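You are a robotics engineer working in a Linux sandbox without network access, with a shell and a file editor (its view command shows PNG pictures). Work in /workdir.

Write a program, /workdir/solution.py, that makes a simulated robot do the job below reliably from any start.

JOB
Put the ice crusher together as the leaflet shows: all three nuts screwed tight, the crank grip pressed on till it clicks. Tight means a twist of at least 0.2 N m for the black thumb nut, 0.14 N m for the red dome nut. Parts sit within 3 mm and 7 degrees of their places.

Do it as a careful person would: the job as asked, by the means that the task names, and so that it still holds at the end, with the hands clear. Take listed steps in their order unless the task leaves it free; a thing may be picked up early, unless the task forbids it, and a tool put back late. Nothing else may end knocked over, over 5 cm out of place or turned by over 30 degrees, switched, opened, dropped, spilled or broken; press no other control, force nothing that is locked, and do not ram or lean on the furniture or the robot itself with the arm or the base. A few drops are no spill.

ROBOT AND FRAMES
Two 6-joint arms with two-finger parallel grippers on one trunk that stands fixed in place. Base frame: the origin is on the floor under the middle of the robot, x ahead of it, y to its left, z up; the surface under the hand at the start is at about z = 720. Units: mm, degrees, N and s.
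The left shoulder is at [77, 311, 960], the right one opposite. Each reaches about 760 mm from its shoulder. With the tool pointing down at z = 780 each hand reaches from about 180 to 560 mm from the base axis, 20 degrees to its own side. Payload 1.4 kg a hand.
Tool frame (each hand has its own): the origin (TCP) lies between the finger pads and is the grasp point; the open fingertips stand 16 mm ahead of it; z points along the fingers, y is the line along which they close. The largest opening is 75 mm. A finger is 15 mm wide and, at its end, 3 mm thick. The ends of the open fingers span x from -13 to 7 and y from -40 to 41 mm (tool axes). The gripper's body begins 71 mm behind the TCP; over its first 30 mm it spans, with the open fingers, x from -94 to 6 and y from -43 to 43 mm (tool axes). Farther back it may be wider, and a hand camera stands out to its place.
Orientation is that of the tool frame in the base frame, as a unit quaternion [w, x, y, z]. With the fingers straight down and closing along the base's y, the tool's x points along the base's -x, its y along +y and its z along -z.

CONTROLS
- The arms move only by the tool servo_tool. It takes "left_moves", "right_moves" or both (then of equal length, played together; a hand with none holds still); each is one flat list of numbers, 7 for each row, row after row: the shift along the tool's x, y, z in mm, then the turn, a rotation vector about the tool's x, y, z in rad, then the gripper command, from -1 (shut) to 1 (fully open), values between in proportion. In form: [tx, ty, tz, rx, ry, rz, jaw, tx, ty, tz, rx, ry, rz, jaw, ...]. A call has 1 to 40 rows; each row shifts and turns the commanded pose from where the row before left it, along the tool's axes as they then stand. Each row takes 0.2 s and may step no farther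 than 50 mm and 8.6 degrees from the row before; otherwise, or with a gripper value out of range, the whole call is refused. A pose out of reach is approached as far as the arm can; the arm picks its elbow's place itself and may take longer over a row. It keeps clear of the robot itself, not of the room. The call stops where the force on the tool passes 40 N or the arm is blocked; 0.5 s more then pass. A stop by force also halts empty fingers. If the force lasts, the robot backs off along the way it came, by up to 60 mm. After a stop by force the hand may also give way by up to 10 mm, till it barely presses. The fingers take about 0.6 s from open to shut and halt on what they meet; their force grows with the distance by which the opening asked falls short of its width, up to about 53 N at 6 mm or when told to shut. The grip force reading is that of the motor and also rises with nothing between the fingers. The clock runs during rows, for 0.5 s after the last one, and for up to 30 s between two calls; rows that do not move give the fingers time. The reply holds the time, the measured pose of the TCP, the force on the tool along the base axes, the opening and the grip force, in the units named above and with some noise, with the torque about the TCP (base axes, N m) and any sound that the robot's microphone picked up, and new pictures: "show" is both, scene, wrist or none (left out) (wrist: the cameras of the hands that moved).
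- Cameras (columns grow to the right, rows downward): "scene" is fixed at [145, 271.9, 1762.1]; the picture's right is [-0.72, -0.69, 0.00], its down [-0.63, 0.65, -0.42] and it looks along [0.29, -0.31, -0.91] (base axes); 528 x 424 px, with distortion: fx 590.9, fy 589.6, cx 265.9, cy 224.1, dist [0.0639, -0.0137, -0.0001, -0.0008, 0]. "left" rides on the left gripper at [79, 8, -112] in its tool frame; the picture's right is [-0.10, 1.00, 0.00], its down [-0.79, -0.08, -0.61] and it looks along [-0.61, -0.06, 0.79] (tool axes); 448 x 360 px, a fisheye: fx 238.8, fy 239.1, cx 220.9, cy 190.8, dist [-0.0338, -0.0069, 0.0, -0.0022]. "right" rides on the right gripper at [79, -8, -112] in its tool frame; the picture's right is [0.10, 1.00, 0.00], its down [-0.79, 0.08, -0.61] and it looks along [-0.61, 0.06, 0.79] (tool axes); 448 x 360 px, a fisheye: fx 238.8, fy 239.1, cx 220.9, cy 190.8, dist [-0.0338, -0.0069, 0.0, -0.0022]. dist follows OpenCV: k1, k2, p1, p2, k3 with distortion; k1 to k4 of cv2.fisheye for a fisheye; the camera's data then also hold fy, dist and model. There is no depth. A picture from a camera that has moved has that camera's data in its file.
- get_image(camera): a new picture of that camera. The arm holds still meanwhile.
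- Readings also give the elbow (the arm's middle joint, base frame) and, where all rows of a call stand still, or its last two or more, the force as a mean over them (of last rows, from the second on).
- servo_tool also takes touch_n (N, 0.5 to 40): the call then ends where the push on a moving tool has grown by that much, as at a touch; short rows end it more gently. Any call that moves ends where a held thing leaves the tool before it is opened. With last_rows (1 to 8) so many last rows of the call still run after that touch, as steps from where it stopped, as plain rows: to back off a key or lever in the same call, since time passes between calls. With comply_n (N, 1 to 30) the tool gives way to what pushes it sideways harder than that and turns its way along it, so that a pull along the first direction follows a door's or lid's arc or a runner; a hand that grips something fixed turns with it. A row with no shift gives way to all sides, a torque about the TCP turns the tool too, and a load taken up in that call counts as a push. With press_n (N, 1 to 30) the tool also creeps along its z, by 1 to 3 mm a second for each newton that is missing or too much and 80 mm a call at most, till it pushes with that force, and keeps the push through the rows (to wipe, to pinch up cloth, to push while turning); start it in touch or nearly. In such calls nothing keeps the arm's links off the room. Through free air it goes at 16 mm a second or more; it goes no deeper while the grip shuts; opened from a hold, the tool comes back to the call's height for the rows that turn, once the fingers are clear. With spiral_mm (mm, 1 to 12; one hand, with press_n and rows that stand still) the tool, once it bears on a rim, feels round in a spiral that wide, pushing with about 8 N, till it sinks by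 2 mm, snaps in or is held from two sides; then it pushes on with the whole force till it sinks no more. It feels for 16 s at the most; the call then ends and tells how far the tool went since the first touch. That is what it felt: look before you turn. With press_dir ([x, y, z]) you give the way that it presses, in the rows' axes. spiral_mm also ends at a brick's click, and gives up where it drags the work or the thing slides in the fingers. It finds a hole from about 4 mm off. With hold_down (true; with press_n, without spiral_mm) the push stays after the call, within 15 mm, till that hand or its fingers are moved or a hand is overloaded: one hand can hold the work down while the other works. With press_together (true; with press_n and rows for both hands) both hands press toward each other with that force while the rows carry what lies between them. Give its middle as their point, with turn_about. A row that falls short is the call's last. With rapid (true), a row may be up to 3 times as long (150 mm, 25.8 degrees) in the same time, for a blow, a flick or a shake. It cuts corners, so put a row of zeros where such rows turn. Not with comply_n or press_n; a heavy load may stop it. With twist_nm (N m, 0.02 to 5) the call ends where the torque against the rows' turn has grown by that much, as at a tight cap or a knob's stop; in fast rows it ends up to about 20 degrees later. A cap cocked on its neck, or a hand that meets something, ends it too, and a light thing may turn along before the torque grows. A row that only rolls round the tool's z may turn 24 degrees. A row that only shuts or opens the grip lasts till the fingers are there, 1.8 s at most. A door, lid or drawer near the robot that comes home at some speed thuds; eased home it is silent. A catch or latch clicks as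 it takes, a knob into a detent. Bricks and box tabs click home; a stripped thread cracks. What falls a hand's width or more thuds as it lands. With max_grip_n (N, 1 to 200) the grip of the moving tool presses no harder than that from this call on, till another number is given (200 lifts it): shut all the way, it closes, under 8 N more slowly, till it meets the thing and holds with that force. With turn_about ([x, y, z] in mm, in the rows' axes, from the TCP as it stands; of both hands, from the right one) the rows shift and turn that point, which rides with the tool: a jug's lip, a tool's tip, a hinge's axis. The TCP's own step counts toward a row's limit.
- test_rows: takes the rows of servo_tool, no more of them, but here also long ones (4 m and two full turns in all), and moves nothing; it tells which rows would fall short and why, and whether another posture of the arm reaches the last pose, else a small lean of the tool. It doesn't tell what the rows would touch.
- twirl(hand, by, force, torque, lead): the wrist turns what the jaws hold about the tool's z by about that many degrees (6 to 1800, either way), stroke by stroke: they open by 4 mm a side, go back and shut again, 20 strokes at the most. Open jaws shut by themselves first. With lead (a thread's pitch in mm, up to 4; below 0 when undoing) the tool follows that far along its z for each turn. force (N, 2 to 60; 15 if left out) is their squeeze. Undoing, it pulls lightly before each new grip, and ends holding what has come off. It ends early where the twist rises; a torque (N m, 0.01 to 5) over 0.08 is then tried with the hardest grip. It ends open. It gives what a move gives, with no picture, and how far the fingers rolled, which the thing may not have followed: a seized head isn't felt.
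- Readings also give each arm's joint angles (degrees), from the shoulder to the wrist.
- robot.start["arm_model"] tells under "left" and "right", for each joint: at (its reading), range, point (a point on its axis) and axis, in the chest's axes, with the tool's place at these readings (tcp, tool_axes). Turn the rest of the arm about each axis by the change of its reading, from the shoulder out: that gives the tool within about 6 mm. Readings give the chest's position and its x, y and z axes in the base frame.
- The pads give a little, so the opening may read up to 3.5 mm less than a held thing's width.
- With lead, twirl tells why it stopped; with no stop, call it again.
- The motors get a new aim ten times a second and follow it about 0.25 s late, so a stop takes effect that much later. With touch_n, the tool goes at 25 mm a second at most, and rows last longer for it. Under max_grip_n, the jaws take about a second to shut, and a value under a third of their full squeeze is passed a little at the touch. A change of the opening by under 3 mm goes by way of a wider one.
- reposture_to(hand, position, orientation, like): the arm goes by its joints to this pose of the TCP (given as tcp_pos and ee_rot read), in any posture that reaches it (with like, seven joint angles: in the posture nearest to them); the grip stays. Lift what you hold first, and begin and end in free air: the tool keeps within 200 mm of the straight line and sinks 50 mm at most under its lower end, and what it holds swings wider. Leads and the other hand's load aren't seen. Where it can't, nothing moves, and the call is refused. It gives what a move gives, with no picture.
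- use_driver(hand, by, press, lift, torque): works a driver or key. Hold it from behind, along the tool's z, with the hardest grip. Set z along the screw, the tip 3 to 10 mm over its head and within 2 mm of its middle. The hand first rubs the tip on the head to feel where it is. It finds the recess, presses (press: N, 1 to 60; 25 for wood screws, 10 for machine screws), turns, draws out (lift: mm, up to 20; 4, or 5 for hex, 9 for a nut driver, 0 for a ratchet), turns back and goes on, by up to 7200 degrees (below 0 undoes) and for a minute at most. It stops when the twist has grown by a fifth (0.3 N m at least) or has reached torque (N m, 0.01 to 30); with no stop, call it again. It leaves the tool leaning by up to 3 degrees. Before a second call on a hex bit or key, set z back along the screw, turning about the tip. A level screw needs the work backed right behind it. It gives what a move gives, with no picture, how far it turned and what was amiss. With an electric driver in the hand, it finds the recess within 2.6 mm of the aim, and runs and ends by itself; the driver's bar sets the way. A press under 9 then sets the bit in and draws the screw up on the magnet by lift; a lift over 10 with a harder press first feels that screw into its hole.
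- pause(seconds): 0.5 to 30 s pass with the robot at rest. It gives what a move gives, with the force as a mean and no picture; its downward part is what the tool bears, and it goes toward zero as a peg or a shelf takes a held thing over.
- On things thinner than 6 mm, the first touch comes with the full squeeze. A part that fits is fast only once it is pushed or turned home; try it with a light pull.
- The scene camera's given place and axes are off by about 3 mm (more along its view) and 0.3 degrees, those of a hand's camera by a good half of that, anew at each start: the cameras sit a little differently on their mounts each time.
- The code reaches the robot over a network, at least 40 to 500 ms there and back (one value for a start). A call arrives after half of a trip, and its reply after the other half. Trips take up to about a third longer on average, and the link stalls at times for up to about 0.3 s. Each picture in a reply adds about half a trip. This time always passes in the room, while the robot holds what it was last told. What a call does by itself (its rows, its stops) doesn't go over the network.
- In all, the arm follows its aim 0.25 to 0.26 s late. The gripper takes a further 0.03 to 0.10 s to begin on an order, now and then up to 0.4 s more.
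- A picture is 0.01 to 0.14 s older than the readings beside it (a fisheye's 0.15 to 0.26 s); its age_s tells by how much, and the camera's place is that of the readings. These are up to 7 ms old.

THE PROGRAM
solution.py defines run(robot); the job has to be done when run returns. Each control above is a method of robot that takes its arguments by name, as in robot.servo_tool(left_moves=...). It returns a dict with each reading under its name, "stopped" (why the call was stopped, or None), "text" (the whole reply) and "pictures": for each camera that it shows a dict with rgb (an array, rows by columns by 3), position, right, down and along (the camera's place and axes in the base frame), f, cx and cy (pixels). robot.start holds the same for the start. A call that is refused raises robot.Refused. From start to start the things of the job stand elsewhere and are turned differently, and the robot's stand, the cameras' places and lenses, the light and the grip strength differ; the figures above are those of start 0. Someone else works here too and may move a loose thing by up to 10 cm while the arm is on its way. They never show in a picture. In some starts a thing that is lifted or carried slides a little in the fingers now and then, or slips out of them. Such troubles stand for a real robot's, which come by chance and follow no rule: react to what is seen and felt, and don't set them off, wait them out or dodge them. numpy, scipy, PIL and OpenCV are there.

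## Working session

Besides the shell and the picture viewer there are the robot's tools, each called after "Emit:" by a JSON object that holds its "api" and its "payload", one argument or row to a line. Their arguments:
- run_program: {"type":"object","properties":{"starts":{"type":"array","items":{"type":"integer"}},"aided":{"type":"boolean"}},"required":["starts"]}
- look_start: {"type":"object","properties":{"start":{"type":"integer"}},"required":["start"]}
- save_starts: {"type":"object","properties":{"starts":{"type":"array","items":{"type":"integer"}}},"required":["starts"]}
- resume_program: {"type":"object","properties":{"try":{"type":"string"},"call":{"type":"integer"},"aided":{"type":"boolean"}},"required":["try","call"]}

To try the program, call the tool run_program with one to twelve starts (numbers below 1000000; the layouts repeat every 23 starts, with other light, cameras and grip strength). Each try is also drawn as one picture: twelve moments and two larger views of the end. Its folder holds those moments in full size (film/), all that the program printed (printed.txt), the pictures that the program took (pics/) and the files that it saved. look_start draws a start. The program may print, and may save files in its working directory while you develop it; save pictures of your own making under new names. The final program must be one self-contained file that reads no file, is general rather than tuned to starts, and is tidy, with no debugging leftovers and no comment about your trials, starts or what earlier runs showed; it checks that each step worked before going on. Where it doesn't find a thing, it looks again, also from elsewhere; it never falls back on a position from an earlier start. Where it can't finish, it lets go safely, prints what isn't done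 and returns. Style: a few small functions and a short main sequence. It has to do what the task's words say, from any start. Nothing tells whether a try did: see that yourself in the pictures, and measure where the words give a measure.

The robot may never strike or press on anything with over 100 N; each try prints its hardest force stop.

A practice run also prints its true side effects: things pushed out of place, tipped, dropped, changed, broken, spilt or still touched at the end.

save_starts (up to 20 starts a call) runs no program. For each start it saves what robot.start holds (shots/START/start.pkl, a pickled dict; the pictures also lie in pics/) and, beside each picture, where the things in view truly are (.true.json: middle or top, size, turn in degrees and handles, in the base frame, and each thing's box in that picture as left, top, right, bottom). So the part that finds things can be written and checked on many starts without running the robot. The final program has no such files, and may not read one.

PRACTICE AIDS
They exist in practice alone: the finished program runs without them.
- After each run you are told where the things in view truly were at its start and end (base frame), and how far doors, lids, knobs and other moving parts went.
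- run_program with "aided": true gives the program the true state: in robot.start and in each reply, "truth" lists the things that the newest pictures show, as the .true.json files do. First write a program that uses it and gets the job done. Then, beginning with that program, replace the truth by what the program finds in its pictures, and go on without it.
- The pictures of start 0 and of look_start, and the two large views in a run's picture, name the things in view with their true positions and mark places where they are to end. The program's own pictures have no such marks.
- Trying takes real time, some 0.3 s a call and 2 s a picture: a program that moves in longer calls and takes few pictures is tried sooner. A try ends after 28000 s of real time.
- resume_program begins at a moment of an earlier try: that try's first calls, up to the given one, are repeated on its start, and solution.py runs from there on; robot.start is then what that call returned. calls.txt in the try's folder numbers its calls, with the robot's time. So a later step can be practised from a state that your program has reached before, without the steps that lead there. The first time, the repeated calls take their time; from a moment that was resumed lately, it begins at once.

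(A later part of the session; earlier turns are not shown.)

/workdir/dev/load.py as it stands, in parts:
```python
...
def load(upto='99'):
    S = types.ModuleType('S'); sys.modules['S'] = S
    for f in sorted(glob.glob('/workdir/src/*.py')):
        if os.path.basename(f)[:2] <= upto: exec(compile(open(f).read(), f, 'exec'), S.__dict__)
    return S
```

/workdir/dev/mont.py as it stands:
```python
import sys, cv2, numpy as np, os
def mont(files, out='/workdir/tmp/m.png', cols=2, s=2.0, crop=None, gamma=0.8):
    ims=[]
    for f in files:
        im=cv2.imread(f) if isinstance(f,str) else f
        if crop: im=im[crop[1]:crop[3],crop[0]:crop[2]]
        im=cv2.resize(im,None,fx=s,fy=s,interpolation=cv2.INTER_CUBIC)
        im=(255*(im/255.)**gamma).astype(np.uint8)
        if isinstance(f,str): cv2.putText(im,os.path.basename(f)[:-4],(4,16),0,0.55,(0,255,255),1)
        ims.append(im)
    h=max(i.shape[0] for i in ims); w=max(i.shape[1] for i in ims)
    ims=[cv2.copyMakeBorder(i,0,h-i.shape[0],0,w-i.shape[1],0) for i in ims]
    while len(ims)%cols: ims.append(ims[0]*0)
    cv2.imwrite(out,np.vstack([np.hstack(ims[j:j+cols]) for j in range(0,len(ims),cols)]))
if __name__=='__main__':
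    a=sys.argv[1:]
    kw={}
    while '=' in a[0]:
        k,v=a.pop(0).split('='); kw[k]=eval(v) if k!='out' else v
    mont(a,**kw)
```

```bash
cd /workdir; cat dev/exp2.py; cat runs/019_start23/dev.txt | cut -c1-200 | head -60
```

```text
from harness import *
IN_HAND=firmness(1.5,1.5,1.5,2,2,3)
SEATED=firmness(.7,.7,1.5,1,1,2)
# seat z, entry rise, clear rise, lowest rise at release, mouth height
FITS=dict(cup=(16,6,8,0,0),housing=(90,35,35,0,22),bush=(96,120,120,52,0),ring=(93.5,30.5,122,12,0),rotor=(108,108,108,0,0),hopper=(124,23,92,0,0),
 nut=(135.2,12,12,12,0),lid=(169,27,47,0,0),crank=(196,10,20,0,0),dome=(206,10,10,10,0),grip=(204,13,13,0,0))
def T_(a,tag): print('%-10s t %.1f'%(tag,a.reply['time_s']),'p',a.hand.T[:3,3].round(1),'lead',(a.command-a.q).round(1),'sag',a.sag[1:4].round(1),'F',a.force,'w',a.width,a.reply['stopped'] or '',*[l for l in extra(a.reply) if 'mean force' not in l and 'stopped in' not in l])
def tr(b,*names):
    for t in b.robot.log[-1]['rep'].get('truth') or []:
        if NAMES.get(t['name']) in names and (t['centre'][2]>760 or 'stand' in names): print('      truth',NAMES[t['name']],t['centre'],'yaw',t['yaw'],'tilt',t['tilt'],t['foot_top_z'])
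def seen(b,arm,p,goal,name):
    st=part(b,'stand'); v=b.look(arm,st,p); snap(v,name); print('   look',name,'off',to_twist(inv(st.T@goal)@p.T),'rel',to_twist(inv(p.belief)@p.local),'stand',st.T[:2,3],'%.1f'%heading(st.T[:2,0]),'sup %.2f %d'%support([v],p),'est',moved(p.T,np.array([28.5*(p.name=='crank'),0,MID[p.name]]))); tr(b,p.name); return v
def pick(b,arm,p,G,force=200):
    arm.jaw=opening(p.name)/37.5-1
    b.travel(arm,raised(p.T@G,HOVER))
    v=b.look(arm,p); print('   part moved',to_twist(inv(p.belief)@p.local),'sup %.2f %d'%support([v],p))
    arm.go(raised(p.T@G,14),12,2.5)
    v=b.look(arm,p); snap(v,p.name+'_at')
    arm.go(p.T@G,6,2); print('   off',to_twist(inv(p.T@G)@arm.hand.T))
    arm.open_to(0,force); T_(arm,'shut')
    L=inv(arm.hand.T)@p.T; c=(inv(arm.hand.T)@p.T@G)[1,3]; L=shift(y=-c)@L
    p.put(L,arm.hand,IN_HAND); arm.load=p; arm.weight=WEIGHT.get(p.name,.2)
    arm.go(raised(arm.hand.T,HOVER),12); T_(arm,'lifted')
    v=b.look(arm,p); snap(v,p.name+'_held'); print('   in hand',to_twist(inv(p.belief)@p.local),'sup %.2f %d'%support([v],p))
def over(b,p,goal,h): return raised(part(b,'stand').T@goal,h)@inv(p.local)
def mouths(b,p,goal):
    L=np.array([[s*STUD,0,FITS[p.name][4]] for s in (SIDES if p.name in('housing','hopper') else (0,))]); a=moved(p.T,L); return a,moved(part(b,'stand').T@goal,L)-a
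def rise(b,p,goal): return -mouths(b,p,goal)[1][:,2]
def bring(b,arm,p,goal):
    z,entry,clear,low,_=FITS[p.name]
    b.travel(arm,over(b,p,goal,clear+22)); T_(arm,'over'); p.put(p.local,arm.hand,IN_HAND); seen(b,arm,p,goal,p.name+'_over')
def align(b,arm,p,goal):
    for k in range(3):
        a,e=mouths(b,p,goal); print('   mouths',e.ravel())
        if np.hypot(*e[:,:2].T).max()<.7: break
        arm.nudge(a,e)
def enter(b,arm,p,goal,deep=6):
    z,entry,clear,low,_=FITS[p.name]
    for attempt in range(3):
        if clear>entry and not attempt: arm.go(over(b,p,goal,clear+10),8,2)
        arm.go(over(b,p,goal,entry+6),8,2); T_(arm,'near'); seen(b,arm,p,goal,p.name+'_near%d'%attempt)
        align(b,arm,p,goal); a,e=mouths(b,p,goal)
        dq=(-e[:,2].mean()-entry+deep+3)/-arm.jacobian(a[0])[2,1]; q=arm.q
        arm.follow([q+[0,dq*k/3,0,0,0,0] for k in (1,2,3)],free=False); T_(arm,'lean'); print('   mouths',mouths(b,p,goal)[1].ravel())
        c=arm.q; 
        for sw in ((0,.3),(.3,.6)):
            if rise(b,p,goal).max()<entry-deep/2-1: break
            arm.wiggle(c,1.2,np.outer(sw,[1,1,2])); T_(arm,'wiggle'); print('   mouths',mouths(b,p,goal)[1].ravel())
        seen(b,arm,p,goal,p.name+'_in%d'%attempt)
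        if rise(b,p,goal).max()<entry-deep/2-1: return True
def release(b,arm,p,goal,up=60,at=None):
    st=part(b,'stand'); arm.open_to(min(75,PINCHES[p.name][0]+14)); p.put(goal if at is None else at,st,SEATED); arm.load=None; arm.weight=0
    arm.go(raised(arm.hand.T,up),12); T_(arm,'away'); seen(b,arm,p,goal,p.name+'_left')
def fetch(b,name,k=0,at=(0,0),step=15,yaw=0):
    st=part(b,'stand'); p=part(b,name,k); z,entry,clear,low,_=FITS[name]
    arm,G,goal=choose(b,p,turned(st.T@shift(*at,z)@spin(2,yaw),step),(low,(low+entry)/2,entry+10,clear+25)); print('==',name,arm.side,'pitch %.0f'%(180-tilt_of(G)),'q',arm.model.joints_for(goal@G).round()); goal=inv(st.T)@goal
    o=b.arms[arm is b.arms[0]]
    if abs(o.hand.T[1,3])<330: park(b,o)
    pick(b,arm,p,G); bring(b,arm,p,goal); return arm,p,goal
def put(b,name,**kw):
    arm,p,goal=fetch(b,name,**kw); z,entry,clear,low,_=FITS[name]
    ok=enter(b,arm,p,goal); print('   entered',ok)
    arm.go(over(b,p,goal,low-2),5,free=False); T_(arm,'down'); print('   mouths',mouths(b,p,goal)[1].ravel())
    release(b,arm,p,goal,max(50,clear-low+10)); checkpoint(b,name)
def park(b,arm): b.travel(arm,shift(300,380*arm.sign,980)@aimed(0,10))
def calibrate(b):
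    for arm in b.arms:
        for p,yaw,pitch in (((450,130*arm.sign,960),-25*arm.sign,15),((400,220*arm.sign,900),-10*arm.sign,0)):
            b.travel(arm,shift(*p)@aimed(yaw,pitch)); v=b.look(arm); fit([v],[arm.camera],arm.fingers,(4,2))
        park(b,arm)

def grip_at(kind,pitch,tip):
    drop=-moved(aimed(0,pitch),FINGERTIP)[:,2].min(); return shift(-1.5-pitch/20,0,tip+drop)@aimed(0,pitch)
def arc(ch,arm,axis,G,width,heights=(0,12)):
    turns=np.arange(-200,201,5); ok=[]
    for t in turns:
        T=axis@spin(2,t)@G; q=arm.model.joints_for(raised(T,heights[-1])); q0=arm.model.joints_for(T)
        ok.append(min(leeway(q),leeway(q0))>3 and ch.room.gap(hand_hulls(arm,width),T,6)>3)
    lab,n=ndimage.label(ok)
    if not n: return 0,0
    k=np.argmax(np.bincount(lab)[1:])+1; t=turns[lab==k]; return t[0],t[-1]
def swing(arm,axis,G,a0,a1,dz=(0,0),**o):
    n=int(abs(a1-a0)/6.5)+1
    return arm.follow([arm.model.joints_for(raised(axis@spin(2,a0+(a1-a0)*k/n)@G,dz[0]+(dz[1]-dz[0])*k/n)) for k in range(1,n+1)],**o)
def M_(a,tag): T_(a,tag); print('      M',a.reply[a.side+'_moment'],'grip',a.reply[a.side+'_grip_force'])
def plan_nut(b,p,x,z):
    st=part(b,'stand'); ch=Chooser(b,p); axis=shift(*moved(st.T,np.array([x,0,z]))); best=None
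    for arm in b.arms:
        for pitch in (15,30):
            G=grip_at(p.name,pitch,3.5); lo,hi=arc(ch,arm,axis,G,35)
            c=min((ch.cost(arm,p.T@spin(2,t)@G,opening(p.name),(0,20,HOVER)),t) for t in range(0,360,15))
            print(arm.side,pitch,lo,hi,c)
            s=c[0]+200/(hi-lo+1)
            if best is None or s<best[0]: best=s,arm,G,c[1],lo,hi
    return best[1:]
def still(arm,n,**o):
    rep=arm.robot.servo_tool(**{arm.side+'_moves':[0,0,0,0,0,0,arm.jaw]*n},show='none',**o); arm.read(rep); return rep
def resync(arm):
    T=arm.model.shoulder@forward(arm.q); x,y,z,w=Rotation.from_matrix(T[:3,:3]).as_quat(); q=arm.q
    arm.read(arm.robot.reposture_to(hand=arm.side,position=T[:3,3].tolist(),orientation=[w,x,y,z])); arm.command=q
def lean(b,arm,p,goal,to):
    a,e=mouths(b,p,goal); dq=(-e[:,2].mean()-to)/-arm.jacobian(a[0])[2,1]; q=arm.q
    arm.follow([q+[0,dq*k/3,0,0,0,0] for k in (1,2,3)],free=False); T_(arm,'lean'); print('   mouths',mouths(b,p,goal)[1].ravel())
def screw(b,p,x,z,entry,target,F):
    st=part(b,'stand'); arm,G,t,lo,hi=plan_nut(b,p,x,z); hi-=5; lo+=5
    o=b.arms[arm is b.arms[0]]
    if abs(o.hand.T[1,3])<330: park(b,o)
    p.put(p.T@spin(2,t),None,FLAT); goal=inv(st.T)@shift(*moved(st.T,np.array([x,0,z])))@spin(2,hi)
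    pick(b,arm,p,G); bring(b,arm,p,goal)
    arm.go(over(b,p,goal,entry+6),8,2); seen(b,arm,p,goal,p.name+'near'); align(b,arm,p,goal); lean(b,arm,p,goal,entry-9)
    if rise(b,p,goal)[0]>entry-3: arm.wiggle(arm.q,1.,np.outer((0,.4),[1,1,2])); T_(arm,'wiggle')
    seen(b,arm,p,goal,p.name+'on'); h=rise(b,p,goal)[0]
    axis=shift(*p.T[:3,3]); swing(arm,axis,inv(axis)@arm.hand.T,0,lo-hi,(-4,-4),free=False); M_(arm,'stroke')
    arm.open_to(35); p.put(inv(st.T)@p.T,st,SEATED); arm.load=None
    for k in range(30):
        h=max(h-(hi-lo)/360,0)
        axis=shift(*moved(st.T,np.array([x,0,z+h+1]))); swing(arm,axis,G,lo,hi)
        if k%4==0: seen(b,arm,p,goal,p.name+'s%d'%k); axis=shift(*moved(st.T,np.array([x,0,z+h+1]))); arm.go(axis@spin(2,hi)@G,5,2)
        print('   off',to_twist(inv(axis@spin(2,hi)@G)@arm.hand.T))
        arm.open_to(0,F); done=swing(arm,axis,G,hi,lo,(0,-1),free=False,twist_nm=.12); M_(arm,'stroke %d'%k)
        if not done:
            arm.open_to(0,40); a=heading(arm.hand.T[:2,1])-90
            for d in range(4,50,4):
                arm.follow([arm.model.joints_for(axis@spin(2,a-d)@G)],free=False); M_(arm,'lead %d'%d)
                if arm.reply[arm.side+'_moment'][2]>target: break
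            arm.command_=arm.command; arm.send([arm.q]); arm.open_to(35); break
        arm.open_to(35)
    arm.go(raised(arm.hand.T,60),12); resync(arm); seen(b,arm,p,goal,p.name+'done')

WEIGHT=dict(cup=1.3,housing=2.9,ring=2.7,rotor=2.6,hopper=.8,lid=.5,crank=.6,bush=.3)
def align(b,arm,p,goal,aside=np.zeros(3)):
    for k in range(5):
        a,e=mouths(b,p,goal); e=e+aside
        if np.hypot(*e[:,:2].T).max()<.6: break
        print('   mouths',e.ravel()); arm.nudge(a,e)
    print('   aligned',mouths(b,p,goal)[1].ravel())
def lean(b,arm,p,goal,entry,push=2.5):
    arm.lean(rise(b,p,goal).mean()-entry,push); T_(arm,'lean'); print('   mouths',mouths(b,p,goal)[1].ravel())
def zigzag(b,arm,p,goal,amp=1.5,push=2.5,roll=0):
    k=np.arange(1,25); sw=np.zeros((27,6)); sw[:24,4]=np.linspace(amp*.6,amp,24)*np.sin(2*np.pi*k/8); sw[:24,5]=roll*np.sin(2*np.pi*k/12)
    arm.lean(0,push,sw); T_(arm,'zigzag'); print('   mouths',mouths(b,p,goal)[1].ravel())
def lift(b,arm,p,goal,to):
    a,e=mouths(b,p,goal); dq=(rise(b,p,goal).mean()-to)/-arm.jacobian(a[0])[2,1]; q=arm.q
    arm.follow([q+[0,dq*k/3,0,0,0,0] for k in (1,2,3)],free=False)
anchor     t 1027.6 p [475.8   0.6 978. ] lead [ 0.1 -0.8 -0.  -0.6  0.   0.3] sag [0. 0. 0.] F [7.  3.9 3.7] w 21.9 
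go         t 1030.9 p [481.5  10.3 960.8] lead [-0.1  1.3 -0.9 -0.4  1.4 -0.1] sag [ 0.1 -0.   0. ] F [-3.1 -1.4 -0.4] w 21.9 
   look c_near off [ 1.41  2.29 18.82  1.05  1.28 -0.38] rel [ 0.28  0.07 -0.16  1.27  1.32 -0.24] stand [481.75  14.21] -90.0 sup 0.31 69 est [470.11  42.1  954.17]
      truth crank [468.0, 47.0, 952.0] yaw 109.0 tilt 3 [938.0, 965.0]
   mouths [  2.62  -0.59 -18.82]
   mouths [ -0.91  -1.33 -14.21]
   aligned [  0.42   0.26 -13.1 ]
lean       t 1039.5 p [480.3  11.4 952.6] lead [-0.1  2.1  0.2  0.5 -0.3 -0.1] sag [ 0.1 -0.   0.1] F [-10.2  -6.6  -0.3] w 21.9 
   mouths [  1.09  -0.65 -10.35]
zigzag     t 1046.0 p [481.   12.1 952.6] lead [ 0.   1.9  0.7  0.2 -0.4  0.1] sag [ 0.1 -0.   0.1] F [-8.7 -5.2 -0.8] w 22.0 
   mouths [  0.38  -1.42 -10.41]
   look c_19 off [ 0.72  0.05 11.68  1.56  1.33 -0.31] rel [ 0.27  0.1  -0.18  1.66  0.98  0.13] stand [481.39  14.57] -89.8 sup 0.34 63 est [472.03  42.56 947.  ]
      truth crank [471.0, 47.0, 944.0] yaw 110.0 tilt 3 [931.0, 958.0]
      truth rotor [482.0, 15.0, 886.0] yaw -130.0 tilt 0 [837.0, 935.0]
go         t 1055.2 p [480.5  11.2 959.5] lead [-0.2 -0.1 -1.4  0.7  0.4 -0.1] sag [-0.  -0.2  0.1] F [-5.1 -2.6 -4.2] w 22.0 
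   look c_near off [ 1.32  1.11 16.86 -0.32  0.29  0.27] rel [ 0.4   0.   -0.13  1.4   1.09  0.01] stand [481.54  14.55] -90.0 sup 0.33 69 est [470.55  42.4  952.71]
      truth crank [469.0, 47.0, 950.0] yaw 110.0 tilt 2 [937.0, 962.0]
   mouths [  1.48  -0.89 -16.86]
   mouths [ -0.53  -0.73 -15.27]
   mouths [ -1.16  -1.07 -15.94]
   mouths [ -0.08  -0.63 -15.81]
   aligned [ -0.31  -0.09 -14.54]
lean       t 1068.8 p [481.3  11.3 952. ] lead [ 0.   2.   0.2  0.6 -0.4  0. ] sag [-0.  -0.2  0.2] F [-2.8 -1.   3.5] w 22.0 
   mouths [-0.46 -0.71 -9.93]
zigzag     t 1075.3 p [481.   12.5 951.8] lead [-0.1  1.8  0.8  0.  -0.3  0.1] sag [-0.  -0.2  0.2] F [-8.9 -5.7 -0.8] w 22.0 
   mouths [-0.04 -1.98 -9.75]
   look c_19 off [ 0.99 -0.57 11.43 -0.06  0.63  0.14] rel [ 0.35  0.03 -0.12  1.34  1.12  0.15] stand [481.37  14.86] -89.9 sup 0.35 64 est [472.07  43.02 947.1 ]
      truth crank [470.0, 47.0, 945.0] yaw 110.0 tilt 2 [932.0, 957.0]
      truth rotor [482.0, 15.0, 886.0] yaw -130.0 tilt 0 [837.0, 935.0]
go         t 1084.2 p [482.4  13.2 962.9] lead [-0.6  2.3  0.   2.1 -0.8 -0.1] sag [ 0.3 -0.2  0.6] F [-5.5 -1.9  1.5] w 22.0 
   look c_near off [ 4.74 -0.7  21.84 -1.11 -0.44  0.4 ] rel [ 0.44  0.05 -0.07  1.33  1.25  0.02] stand [481.82  14.12] -89.9 sup 0.34 69 est [469.03  44.73 958.04]
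      truth crank [467.0, 50.0, 955.0] yaw 115.0 tilt 1 [943.0, 967.0]
   mouths [  1.22  -4.63 -21.84]
   mouths [  0.05  -5.35 -23.27]
   mouths [  1.83   2.27 -21.29]
   mouths [ -0.8   -0.46 -24.56]
   mouths [  0.41   0.78 -25.08]
   aligned [  0.33   0.53 -25.33]
lean       t 1100.1 p [481.4  10.4 953.8] lead [-0.1  2.4  0.9  0.2 -0.5  0.1] sag [ 0.3 -0.2  0.3] F [-2.5 -2.8  4.6] w 22.0 
   mouths [  0.11   0.02 -11.76]
zigzag     t 1106.5 p [482.5  10.7 953.3] lead [ 0.   2.3  0.9  0.3 -0.4  0.1] sag [ 0.3 -0.2  0.3] F [-9.6 -5.   1.1] w 22.0 
   mouths [ -0.95  -0.32 -11.27]
   look c_23 off [-1.68 -0.06 11.51  0.62  1.76 -0.37] rel [ 0.53  0.04 -0.08  1.51  1.2   0.21] stand [481.58  15.11] -89.6 sup 0.40 63 est [471.07  40.18 946.62]
      truth crank [469.0, 44.0, 944.0] yaw 114.0 tilt 4 [930.0, 958.0]
      truth rotor [482.0, 15.0, 886.0] yaw -130.0 tilt 0 [837.0, 935.0]
go         t 1111.7 p [481.8  11.5 958.3] lead [ 0.4 -2.3  1.3 -1.1 -0.7  0.7] sag [0.1 0.  0.2] F [12.   5.3  2.9] w 22.0 
   look c_near off [-1.01 -0.66 13.98  0.2   0.28  0.54] rel [ 0.46  0.01 -0.13  1.45  1.34  0.38] stand [481.41  15.27] -90.1 sup 0.35 64 est [474.69  42.02 949.83]
      truth crank [473.0, 46.0, 947.0] yaw 106.0 tilt 2 [935.0, 959.0]
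   mouths [ -0.89   0.81 -13.98]
   mouths [ -0.67   0.28 -13.13]
   mouths [ -1.83  -0.69 -18.26]
   mouths [  0.69   0.72 -18.04]
   mouths [  0.13   0.8  -19.31]
   aligned [ -1.37  -0.3  -18.2 ]
lean       t 1128.2 p [482.1  11.3 950.9] lead [-0.   2.4  0.3  0.5 -0.4  0. ] sag [0.1 0.  0.1] F [1.1 0.2 6.9] w 22.0 
   mouths [-1.22 -0.32 -8.86]
zigzag     t 1134.7 p [482.8  11.3 950.5] lead [-0.   2.2  1.   0.  -0.4  0.1] sag [0.1 0.  0.1] F [-1.9 -0.9  6.2] w 22.0 
   mouths [-1.88 -0.3  -8.49]
   look c_15 off [ 1.6  -0.38 11.57  1.   -0.34  1.18] rel [ 0.5  -0.01 -0.08  1.35  1.35  0.71] stand [481.89  14.02] -90.2 sup 0.38 63 est [474.19  43.06 947.73]
      truth crank [472.0, 48.0, 945.0] yaw 107.0 tilt 2 [933.0, 957.0]
```

View /workdir/start0/pics/000_scene.png

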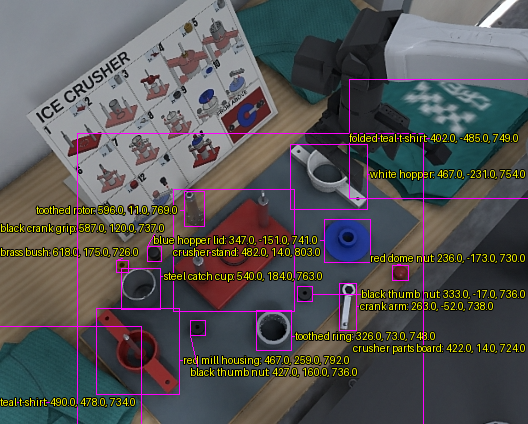

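```bash
cd /workdir; ls runs/019_start23 runs/019_start23/pics runs/019_start23/ov runs/019_start23/film | head -90; python3 -c "
import json
for t in json.load(open('shots/23/pics/000_scene.true.json'))['things']: print(t)"
```

```text
runs/019_start23:
calls.txt
dev.txt
film
film.png
log.pkl
ov
pics
printed.txt
solution.py

runs/019_start23/film:
00_1026s.png
01_1026s.png
02_1082s.png
03_1082s.png
04_1082s.png
05_1082s.png
06_1140s.png
07_1140s.png
08_1140s.png
09_1140s.png
10_1183s.png
11_1183s.png

runs/019_start23/ov:
c_11.png
c_15.png
c_19.png
c_23.png
c_27.png
c_near.png

runs/019_start23/pics:
461_right.json
461_right.png
465_right.json
465_right.png
470_right.json
470_right.png
476_right.json
476_right.png
483_right.json
483_right.png
490_right.json
490_right.png
498_right.json
498_right.png
501_right.json
501_right.png
509_right.json
509_right.png
516_right.json
516_right.png
522_right.json
522_right.png
526_right.json
526_right.png
529_right.json
529_right.png
{'name': 'crusher stand', 'centre': [482.0, 14.0, 803.0], 'size': [200.0, 120.0, 147.0], 'yaw': -90.0, 'tilt': 0, 'foot_top_z': [729.0, 876.0], 'box': [221, 160, 319, 296]}
{'name': 'steel catch cup', 'centre': [540.0, 184.0, 763.0], 'size': [58.0, 57.0, 68.0], 'yaw': 3.0, 'tilt': 0, 'foot_top_z': [729.0, 797.0], 'box': [250, 145, 279, 189]}
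{'name': 'red mill housing', 'centre': [467.0, 259.0, 792.0], 'size': [182.0, 68.0, 126.0], 'yaw': 0.0, 'tilt': 0, 'foot_top_z': [729.0, 855.0], 'box': [203, 117, 262, 177]}
{'name': 'brass bush', 'centre': [618.0, 175.0, 726.0], 'size': [20.0, 20.0, 12.0], 'yaw': -36.0, 'tilt': 0, 'foot_top_z': [720.0, 732.0], 'box': [296, 170, 306, 180]}
{'name': 'toothed ring', 'centre': [326.0, 73.0, 748.0], 'size': [59.0, 59.0, 39.0], 'yaw': 4.0, 'tilt': 0, 'foot_top_z': [729.0, 768.0], 'box': [159, 221, 194, 259]}
{'name': 'toothed rotor', 'centre': [596.0, 11.0, 769.0], 'size': [34.0, 34.0, 98.0], 'yaw': -100.0, 'tilt': 0, 'foot_top_z': [720.0, 818.0], 'box': [314, 196, 333, 241]}
{'name': 'white hopper', 'centre': [467.0, -231.0, 754.0], 'size': [182.0, 85.0, 50.0], 'yaw': 0.0, 'tilt': 0, 'foot_top_z': [729.0, 779.0], 'box': [257, 322, 371, 389]}
{'name': 'blue hopper lid', 'centre': [347.0, -151.0, 741.0], 'size': [88.0, 88.0, 24.0], 'yaw': 180.0, 'tilt': 0, 'foot_top_z': [729.0, 753.0], 'box': [197, 317, 253, 368]}
{'name': 'crank arm', 'centre': [263.0, -52.0, 738.0], 'size': [83.0, 26.0, 22.0], 'yaw': 124.0, 'tilt': 14, 'foot_top_z': [719.0, 757.0], 'box': [140, 295, 182, 325]}
{'name': 'black thumb nut', 'centre': [333.0, -17.0, 736.0], 'size': [25.0, 25.0, 15.0], 'yaw': -151.0, 'tilt': 0, 'foot_top_z': [729.0, 744.0], 'box': [186, 272, 201, 287]}
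{'name': 'black thumb nut', 'centre': [427.0, 160.0, 736.0], 'size': [25.0, 25.0, 15.0], 'yaw': 49.0, 'tilt': 0, 'foot_top_z': [729.0, 744.0], 'box': [210, 192, 223, 205]}
{'name': 'red dome nut', 'centre': [236.0, -173.0, 730.0], 'size': [25.0, 25.0, 20.0], 'yaw': 64.0, 'tilt': 0, 'foot_top_z': [720.0, 740.0], 'box': [150, 370, 169, 390]}
{'name': 'black crank grip', 'centre': [587.0, 120.0, 737.0], 'size': [23.0, 23.0, 34.0], 'yaw': -174.0, 'tilt': 0, 'foot_top_z': [720.0, 754.0], 'box': [292, 183, 304, 200]}
{'name': 'crusher parts board', 'centre': [422.0, 14.0, 724.0], 'size': [600.0, 300.0, 9.0], 'yaw': -90.0, 'tilt': 0, 'foot_top_z': [720.0, 729.0], 'box': [145, 140, 392, 444]}
{'name': 'teal t-shirt', 'centre': [490.0, 478.0, 734.0], 'corners': [[404.0, 314.0, 736.0], [625.0, 344.0, 735.0], [540.0, 645.0, 739.0], [321.0, 562.0, 731.0]], 'top_z': 763.0, 'box': [188, 62, 277, 151]}
```

```bash
cd /workdir; rm -f tmp/m.png; python3 dev/mont.py cols=2 s=1.7 runs/019_start23/pics/461_right.png runs/019_start23/pics/465_right.png
```

```text
(no output)
```

View /workdir/tmp/m.png

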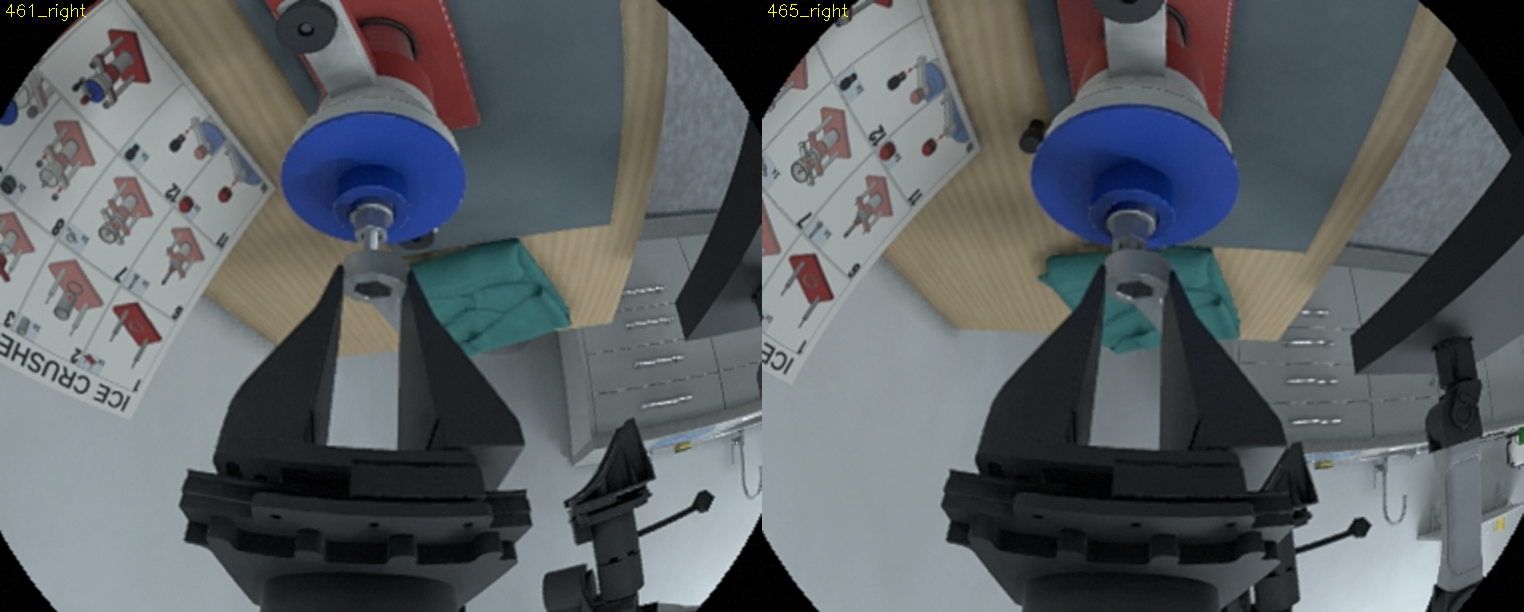

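```bash
cd /workdir; rm -f tmp/m.png; python3 dev/mont.py cols=3 s=6 crop=180,105,265,200 runs/019_start23/pics/461_right.png runs/019_start23/pics/465_right.png runs/019_start23/pics/470_right.png runs/019_start23/pics/476_right.png runs/019_start23/pics/483_right.png runs/019_start23/pics/490_right.png
```

```text
(no output)
```

View /workdir/tmp/m.png

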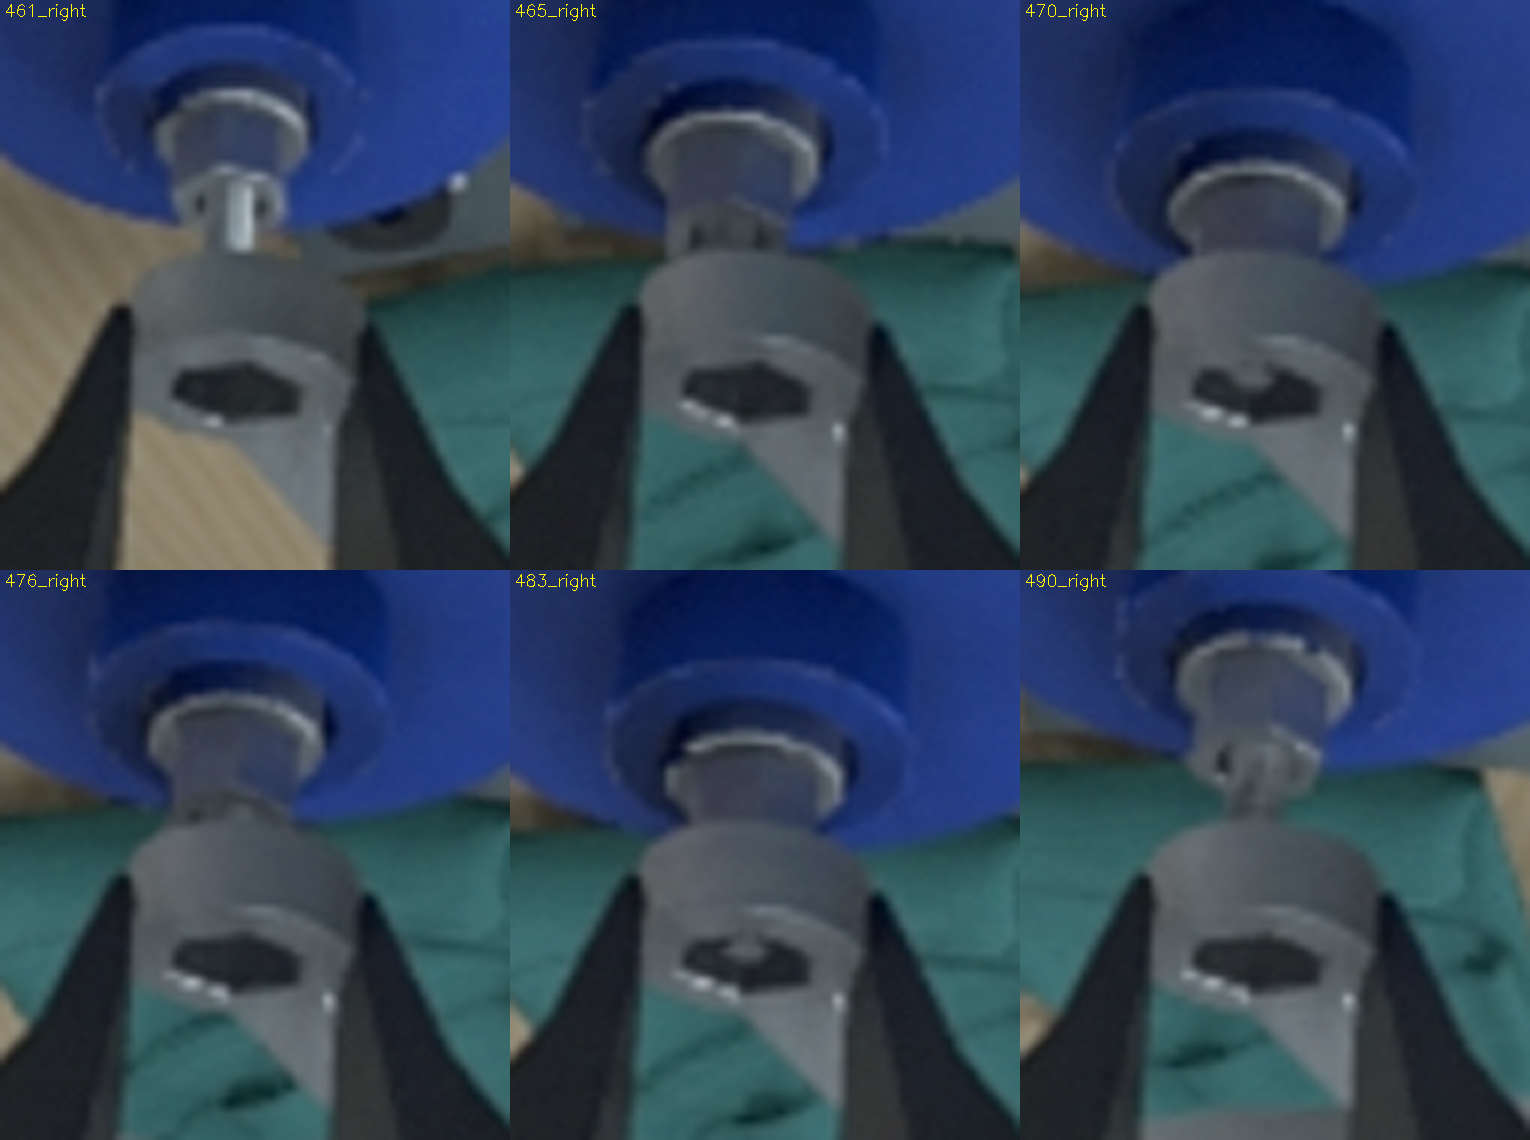

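```bash
cd /workdir; cat dev/t_hex.py dev/t_crank.py; cat dev/tune.py; sed -n 1,60p dev/models0.py | cut -c1-220; cat dev/t_world.py | cut -c1-220
```

```text
from exp2 import *
ims=[]
def views_of(run,ck):
    b=pickle.load(open(f'/workdir/runs/{run}/ck_{ck}.pkl','rb'))[0]; L=pickle.load(open(f'/workdir/runs/{run}/log.pkl','rb')); return b,L
b,L=views_of('012_start23','hopper')
for i,e in enumerate(L):
    if e['call']=='get_image' and 117<i<178:
        side=e['kw']['camera']; pic=e['rep']['pictures'][side]
        for t in e['rep']['truth']:
            if 'rotor' in t['name']:
                x0,y0,x1,y1=t['box']; print(i,t['box'],t['centre'],t['yaw'])
                if i in (120,123,124,152,153,176,177,178) or len(ims)<3:
                    cx,cy=(x0+x1)//2,y1-20; im=cv2.getRectSubPix(pic['rgb'][...,::-1].copy(),(64,64),(cx,cy)); im=cv2.resize((255*(im/255)**.8).astype(np.uint8),None,fx=6,fy=6,interpolation=cv2.INTER_CUBIC); cv2.putText(im,str(i),(4,16),0,.5,(0,255,255)); ims.append(im)
viz.sheet(ims[:8],4)
from t_geom import *
W,V,H=setup(); b=W['crank']; b.belief=b.local; b.info=firmness(.5,.5,.5,3,3,2)
V=[v for v in V if len(Outline(v,[b]).points)>40]
M.FIXED['crank']='z0'; 
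for ph in (0,30):
    M.PH=ph; M.P['crank'].update(z0=2,h=10,t=8,top=22); b.local=b.belief; b.reshape(M.build('crank',b))
    tune(V,[b],{'crank':[b]},(3,2,2),[b]); print(ph,support(V,b),tilt_of(b.T),moved(b.T,np.array([[28.5,0,11],[0,0,0],[70,0,0],[63,0,22]])))
viz.sheet(show(W,V,'crank',3),6)
import sys; sys.path.insert(0,'/workdir/dev')
from load import *
import viz, json, time
from scipy.spatial import cKDTree
S=load('39'); globals().update({k:v for k,v in S.__dict__.items() if not k.startswith('__')})
import models0 as M
def tool_of(r,c): return pose(r[c+'_tcp_pos'],Rotation.from_quat(r[c+'_ee_rot'],scalar_first=True).as_matrix())
def cam_of(p):
    u,_,v=np.linalg.svd(np.c_[p['right'],p['down'],p['along']]); return pose(p['position'],u@v)
def mount(side):
    s=1 if side=='left' else -1
    u,_,v=np.linalg.svd(np.array([[-.098*s,.9952,0],[-.786,-.0775*s,-.6135],[-.6106,-.0602*s,.7897]]).T)
    return pose([78.7,8*s,-112.1],u@v)
def tune(views, free, groups, reaches=(4,3,2), targets=None, hold=.02):
    """groups: {name: [bodies]}; M.P[name] dict of params; M.build(name, body)"""
    keys=[(g,k) for g in groups for k in M.P[g] if k not in M.FIXED.get(g,'').split()]
    def rebuild():
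        for g in groups:
            for b in groups[g]: b.reshape(M.build(g,b))
    for reach in reaches:
        alt={}
        for g,k in keys:
            M.P[g][k]+=.01
            for b in groups[g]: alt[b,k]=M.build(g,b)
            M.P[g][k]-=.01
        outs=[];Js=[]
        for v in views:
            bs=[b for b in v.bodies if b.solids and (targets is None or b in targets)]
            o=Outline(v,bs).search(reach); J=np.einsum('ni,nij->nj',o.normals,o.flow(free)); K=np.zeros((len(J),len(keys)))
            sl=np.einsum('ni,nij->nj',o.normals,v.slopes(o.points)); eye=v.camera.T[:3,3]
            for i,b in enumerate(bs):
                m=o.owner==i
                if not m.any(): continue
                T=b.T; sp=3.5*max(np.linalg.norm(moved(T,b.middle)-eye),110)/v.focal[0]
                for j,(g,k) in enumerate(keys):
                    if b not in groups[g]: continue
                    P=np.vstack([s.edges(moved(inv(T),eye),sp)[0] for s in alt[b,k]])
                    d,ix=cKDTree(P).query(o.local[m]); dP=(P[ix]-o.local[m])*(d<.04)[:,None]/.01
                    K[m,j]=(dP@T[:3,:3].T*sl[m]).sum(1)
            outs.append(o);Js.append(np.c_[J,K])
        n=6*len(free); dp=np.zeros(len(keys))
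        for sigma in np.geomspace(reach/2,.7,5):
            H=np.zeros((n+len(keys),)*2); g_=np.zeros(len(H))
            for o,J in zip(outs,Js):
                sh=(J[:,n:]@dp)[:,None]; o.offset=o.offset-sh; gap,w=o.misfit(sigma); o.offset=o.offset+sh
                H+=J.T*w@J; g_+=J.T@(w*gap)
            for k,b in enumerate(free):
                s=slice(6*k,6*k+6); H[s,s]+=b.info; g_[s]-=b.info@to_twist(inv(b.belief)@b.local)
            H[n:,n:]+=np.eye(len(keys))*hold*25; g_[n:]-=hold*25*dp
            x=np.linalg.solve(H,g_)
            for b,st in zip(free,x[:n].reshape(-1,6)): b.local=b.local@from_twist(st)
            dp+=x[n:]
        for (g,k),d in zip(keys,dp): M.P[g][k]+=d
        rebuild()
    sd=np.sqrt(np.diag(np.linalg.inv(H))[n:])
    for g in groups: print(g,' '.join('%s=%.1f(%.1f)'%(k,M.P[g][k],s) for (gg,k),s in zip(keys,sd) if gg==g))
import sys, types, numpy as np
S=sys.modules['S']; Lathe,Hull,box,prism,tube=S.Lathe,S.Hull,S.box,S.prism,S.tube
P=dict(
 finger=dict(tx=7.2,tz=14.3,ts=.7,fx=.4,fz=13.,ax=-9.3,az=9.6,bx=-27,by=.4,ks=6.5,kz=-17,ms=21.6,mz=-54.7,ns=24.3,nx=7.9,cy=1.8,dy=2.),
 stand=dict(a=100,b=60,t=12,ri=30.5,ro=33.5,rh=15,px=80,pr=8,ph=116,sr=3,th=132,top=147),
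 cup=dict(ro=28.8,ri=26,h=68,rb=28.5),
 housing=dict(ro=34,ri=30.5,h=40,w=11,l=91,w0=32,hx=80,hr=3.5,sr=4,th=113,top=126,hub=9,hubh=6,sw=3),
 bush=dict(ro=10,ri=4.3,h=12),
 ring=dict(ro=29.5,ri=23,h=39),
 rotor=dict(r0=15,z0=18,r1=10,z1=28,z2=86,af=14,h=98,ri=4.3),
 hopper=dict(l=91,w=11,t=10,hx=80,hr=3.5,rn=34,ri=27,zn=12,zc=33,ro=42.5,rt=39.5,h=50),
 lid=dict(ro=44,z0=3,z1=6,rh=15.5,ri=9,h=24),
 crank=dict(ro=13,h=10,af=14,w=7,l=70,z0=0.1,t=6,px=62,pr=3,top=22),
 nut=dict(ro=12.2,ri=3,h=15,z0=4,rc=8),
 dome=dict(ro=12.2,z0=10,r1=10.5,r2=6.5,h=20),
 grip=dict(r0=8,z0=14,z1=19,ro=11.5,z2=31,rt=9,h=34),
 board=dict(a=300,b=150,t=9),
)
FIXED=dict(board='t',stand='',finger='')
def build(g,b=None):
    p=types.SimpleNamespace(**P[g])
    if g=='finger':
        s=b.sign
        A=[(p.tx,0,p.tz),(p.tx,p.ts,p.tz),(p.fx,0,p.fz),(p.fx,p.ts,p.fz),(p.ax,0,p.az),(p.bx,p.by,-14),(p.bx,p.by+2,-14),(p.tx,0,p.kz),(p.tx,p.ks,p.kz)]
        B=[(p.bx,p.by,-14),(p.bx,p.by+2,-14),(p.tx,0,p.kz),(p.tx,p.ks,p.kz),(p.nx,p.ms,p.mz),(p.nx,p.ns,-70),(p.nx,2,-70),(-44,p.cy,-31),(-44,6,-31),(-44,p.cy,-70),(-44,p.ns,-70),(-44,p.ms-1,p.mz)]
        C=[(-44,p.cy,-31),(-44,6,-31),(-44,p.cy,-70),(-44,p.ns,-70),(-44,p.ms-1,p.mz),(-94,p.dy,-57),(-94,p.dy,-70),(-94,20,-70),(-94,20,-60)]
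        return [Hull('hand',np.array(c,float)*[1,s,1]) for c in (A,B,C)]
    if g=='board': return [box('mat',(-p.a,p.a),(-p.b,p.b),(0,p.t))]
    if g=='stand':
        o=[box('red',(-p.a,p.a),(-p.b,p.b),(0,p.t)),tube('black',p.ri,p.ro,p.t,p.rh)]
        for x in (-p.px,p.px): o+=[tube('steel',0,p.pr,p.t,p.ph,(x,0)),tube('steel',0,p.sr,p.ph,p.th,(x,0)),tube('thread',0,p.sr+.01,p.th,p.top,(x,0))]
        return o
    if g=='cup': return [Lathe('steel',[(0,0),(p.rb,0),(p.ro,p.h),(p.ri,p.h),(p.ri,3)]),tube('hole',0,p.ri,2,3)]
    if g=='housing':
        o=[tube('red',p.ri,p.ro,0,p.h),tube('red',0,p.hub,0,p.hubh),box('red',(-31,31),(-p.sw,p.sw),(0,p.hubh-.5)),tube('steel',0,p.sr,p.hubh,p.th),tube('thread',0,p.sr+.01,p.th,p.top)]
        for s in (-1,1): o+=[box('red',(s*32,s*p.l),(-p.w,p.w),(p.w0,p.h)),tube('hole',0,p.hr,p.h-1,p.h+.05,(s*p.hx,0))]
        return o
    if g=='bush': return [tube('brass',0,p.ro,0,p.h),tube('hole',0,p.ri,p.h-1,p.h+.05)]
    if g=='ring': return [tube('steel',p.ri,p.ro,0,p.h)]
    if g=='rotor': return [Lathe('steel',[(0,0),(p.r0,0),(p.r0,p.z0),(p.r1,p.z1),(p.r1+.01,p.z2),(0,p.z2)]),prism('steel',6,p.af,(p.z2,p.h)),tube('hole',0,p.ri,p.h-1,p.h+.05)]
    if g=='hopper':
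        o=[Lathe('white',[(p.ri,0),(p.rn,0),(p.rn,p.zn),(p.ro,p.zc),(p.ro,p.h),(p.rt,p.h),(p.rt,p.zc),(p.ri,p.zn),(p.ri,0)])]
        for s in (-1,1): o+=[box('white',(s*31,s*p.l),(-p.w,p.w),(0,p.t)),tube('hole',0,p.hr,p.t-1,p.t+.05,(s*p.hx,0))]
        return o
    if g=='lid': return [Lathe('blue',[(0,0),(39,0),(39,p.z0),(p.ro,p.z0),(p.ro,p.z1),(p.rh,p.z1),(p.rh,p.h),(0,p.h)]),tube('hole',0,p.ri,p.h-1,p.h+.05)]
    if g=='crank': return [tube('steel',0,p.ro,0,p.h),prism('hole',6,p.af,(p.h-1,p.h+.05),phase=PH),box('steel',(10,p.l),(-p.w,p.w),(p.z0,p.t)),tube('steel',0,p.pr,p.t,p.top,(p.px,0))]
    if g=='nut': return [Lathe('black',[(0,0),(p.rc,0),(p.rc,p.z0),(p.ro,p.z0),(p.ro,p.h),(0,p.h)]),tube('hole',0,p.ri,p.h-1,p.h+.05)]
    if g=='dome': return [Lathe('red',[(0,0),(p.ro,0),(p.ro,p.z0),(p.r1,15),(p.r2,18.5),(0,p.h)])]
    if g=='grip': return [Lathe('black',[(0,0),(p.r0,0),(p.r0,p.z0),(p.ro,p.z1),(p.ro,p.z2),(p.rt,p.h),(0,p.h)])]
PH=0
RESET={}
from tune import *
NAMES={'crusher stand':'stand','steel catch cup':'cup','red mill housing':'housing','brass bush':'bush','toothed ring':'ring','toothed rotor':'rotor','white hopper':'hopper','blue hopper lid':'lid','crank arm':'crank','b
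def world0():
    W={}
    for t in json.load(open('/workdir/shots/0/pics/000_scene.true.json'))['things']:
        g=NAMES.get(t['name'])
        if not g: continue
        T=shift(*t['centre'][:2],t['foot_top_z'][0])@spin(2,t['yaw']); info=firmness(.3,.3,.01,.01,.01,.3)
        if g=='crank': T=shift(*t['centre'])@spin(2,t['yaw'])@spin(1,14)@shift(-28.5,0,-11); info=firmness(1,1,1,3,2,1)
        b=Body(g,local=T,info=info); b.reshape(M.build(g,b)); W[g+('2' if g in W else '')]=b
    return W
def fingers(width,parent):
    fs=[]
    for s in (-1,1):
        b=Body('f',local=shift(y=s*width/2),parent=parent); b.sign=s; b.reshape(M.build('finger',b)); fs.append(b)
    return fs+[Body('palm',[box('hand',(-94,8),(-70,70),(-100,-63))],parent=parent)]
OFF=dict(left=(.7,-.4,-2.2),right=(0,1,-.8))
def views0(W):
    V=[]
    for run,lo,hi in (('004',0,999),('005',40,104)):
        L=pickle.load(open(f'/workdir/runs/{run}_start0/log.pkl','rb'))
        files=sorted(glob.glob(f'/workdir/runs/{run}_start0/pics/*.png'))
        for i,r in enumerate(L):
            if r['tag']!='pic': continue
            for c,p in r['pictures'].items():
                if c=='scene': continue
                name=[f for f in files if f.endswith(c+'.png') and np.array_equal(cv2.imread(f)[...,::-1],p['rgb'])][0].split('/')[-1][:3]
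                if not lo<=int(name)<=hi: continue
                hand=Body('hand',local=tool_of(r,c),info=firmness(5,5,5,3.5,3.5,3.5))
                cam=Body('cam',local=shift(*OFF[c])@mount(c),parent=hand)
                v=View(p,cam,list(W.values())+fingers(r[c+'_width'],hand)); v.hand,v.side,v.name,v.r=hand,c,run[2]+'_'+name+c[0],r; V.append(v)
    return V
if __name__=='__main__':
    W=world0(); V=views0(W); print(len(V))
    out={}
    for v in V:
        t=time.time(); sweep([v],v.hand,list(W.values())); t1=time.time(); a=to_twist(inv(v.hand.belief)@v.hand.local)
        fit([v],[v.hand],list(W.values()),(10,5,3)); t2=time.time()
        o=Outline(v,list(W.values())).search(2).misfit(.8)[1]
        print(v.name,a,to_twist(inv(v.hand.belief)@v.hand.local),'%.2f %d'%(o.mean(),len(o)),'%.2f %.2f'%(t1-t,t2-t1)); out[v.name]=v.hand.local
    pickle.dump(out,open('/workdir/tmp/hands0.pkl','wb'))
```

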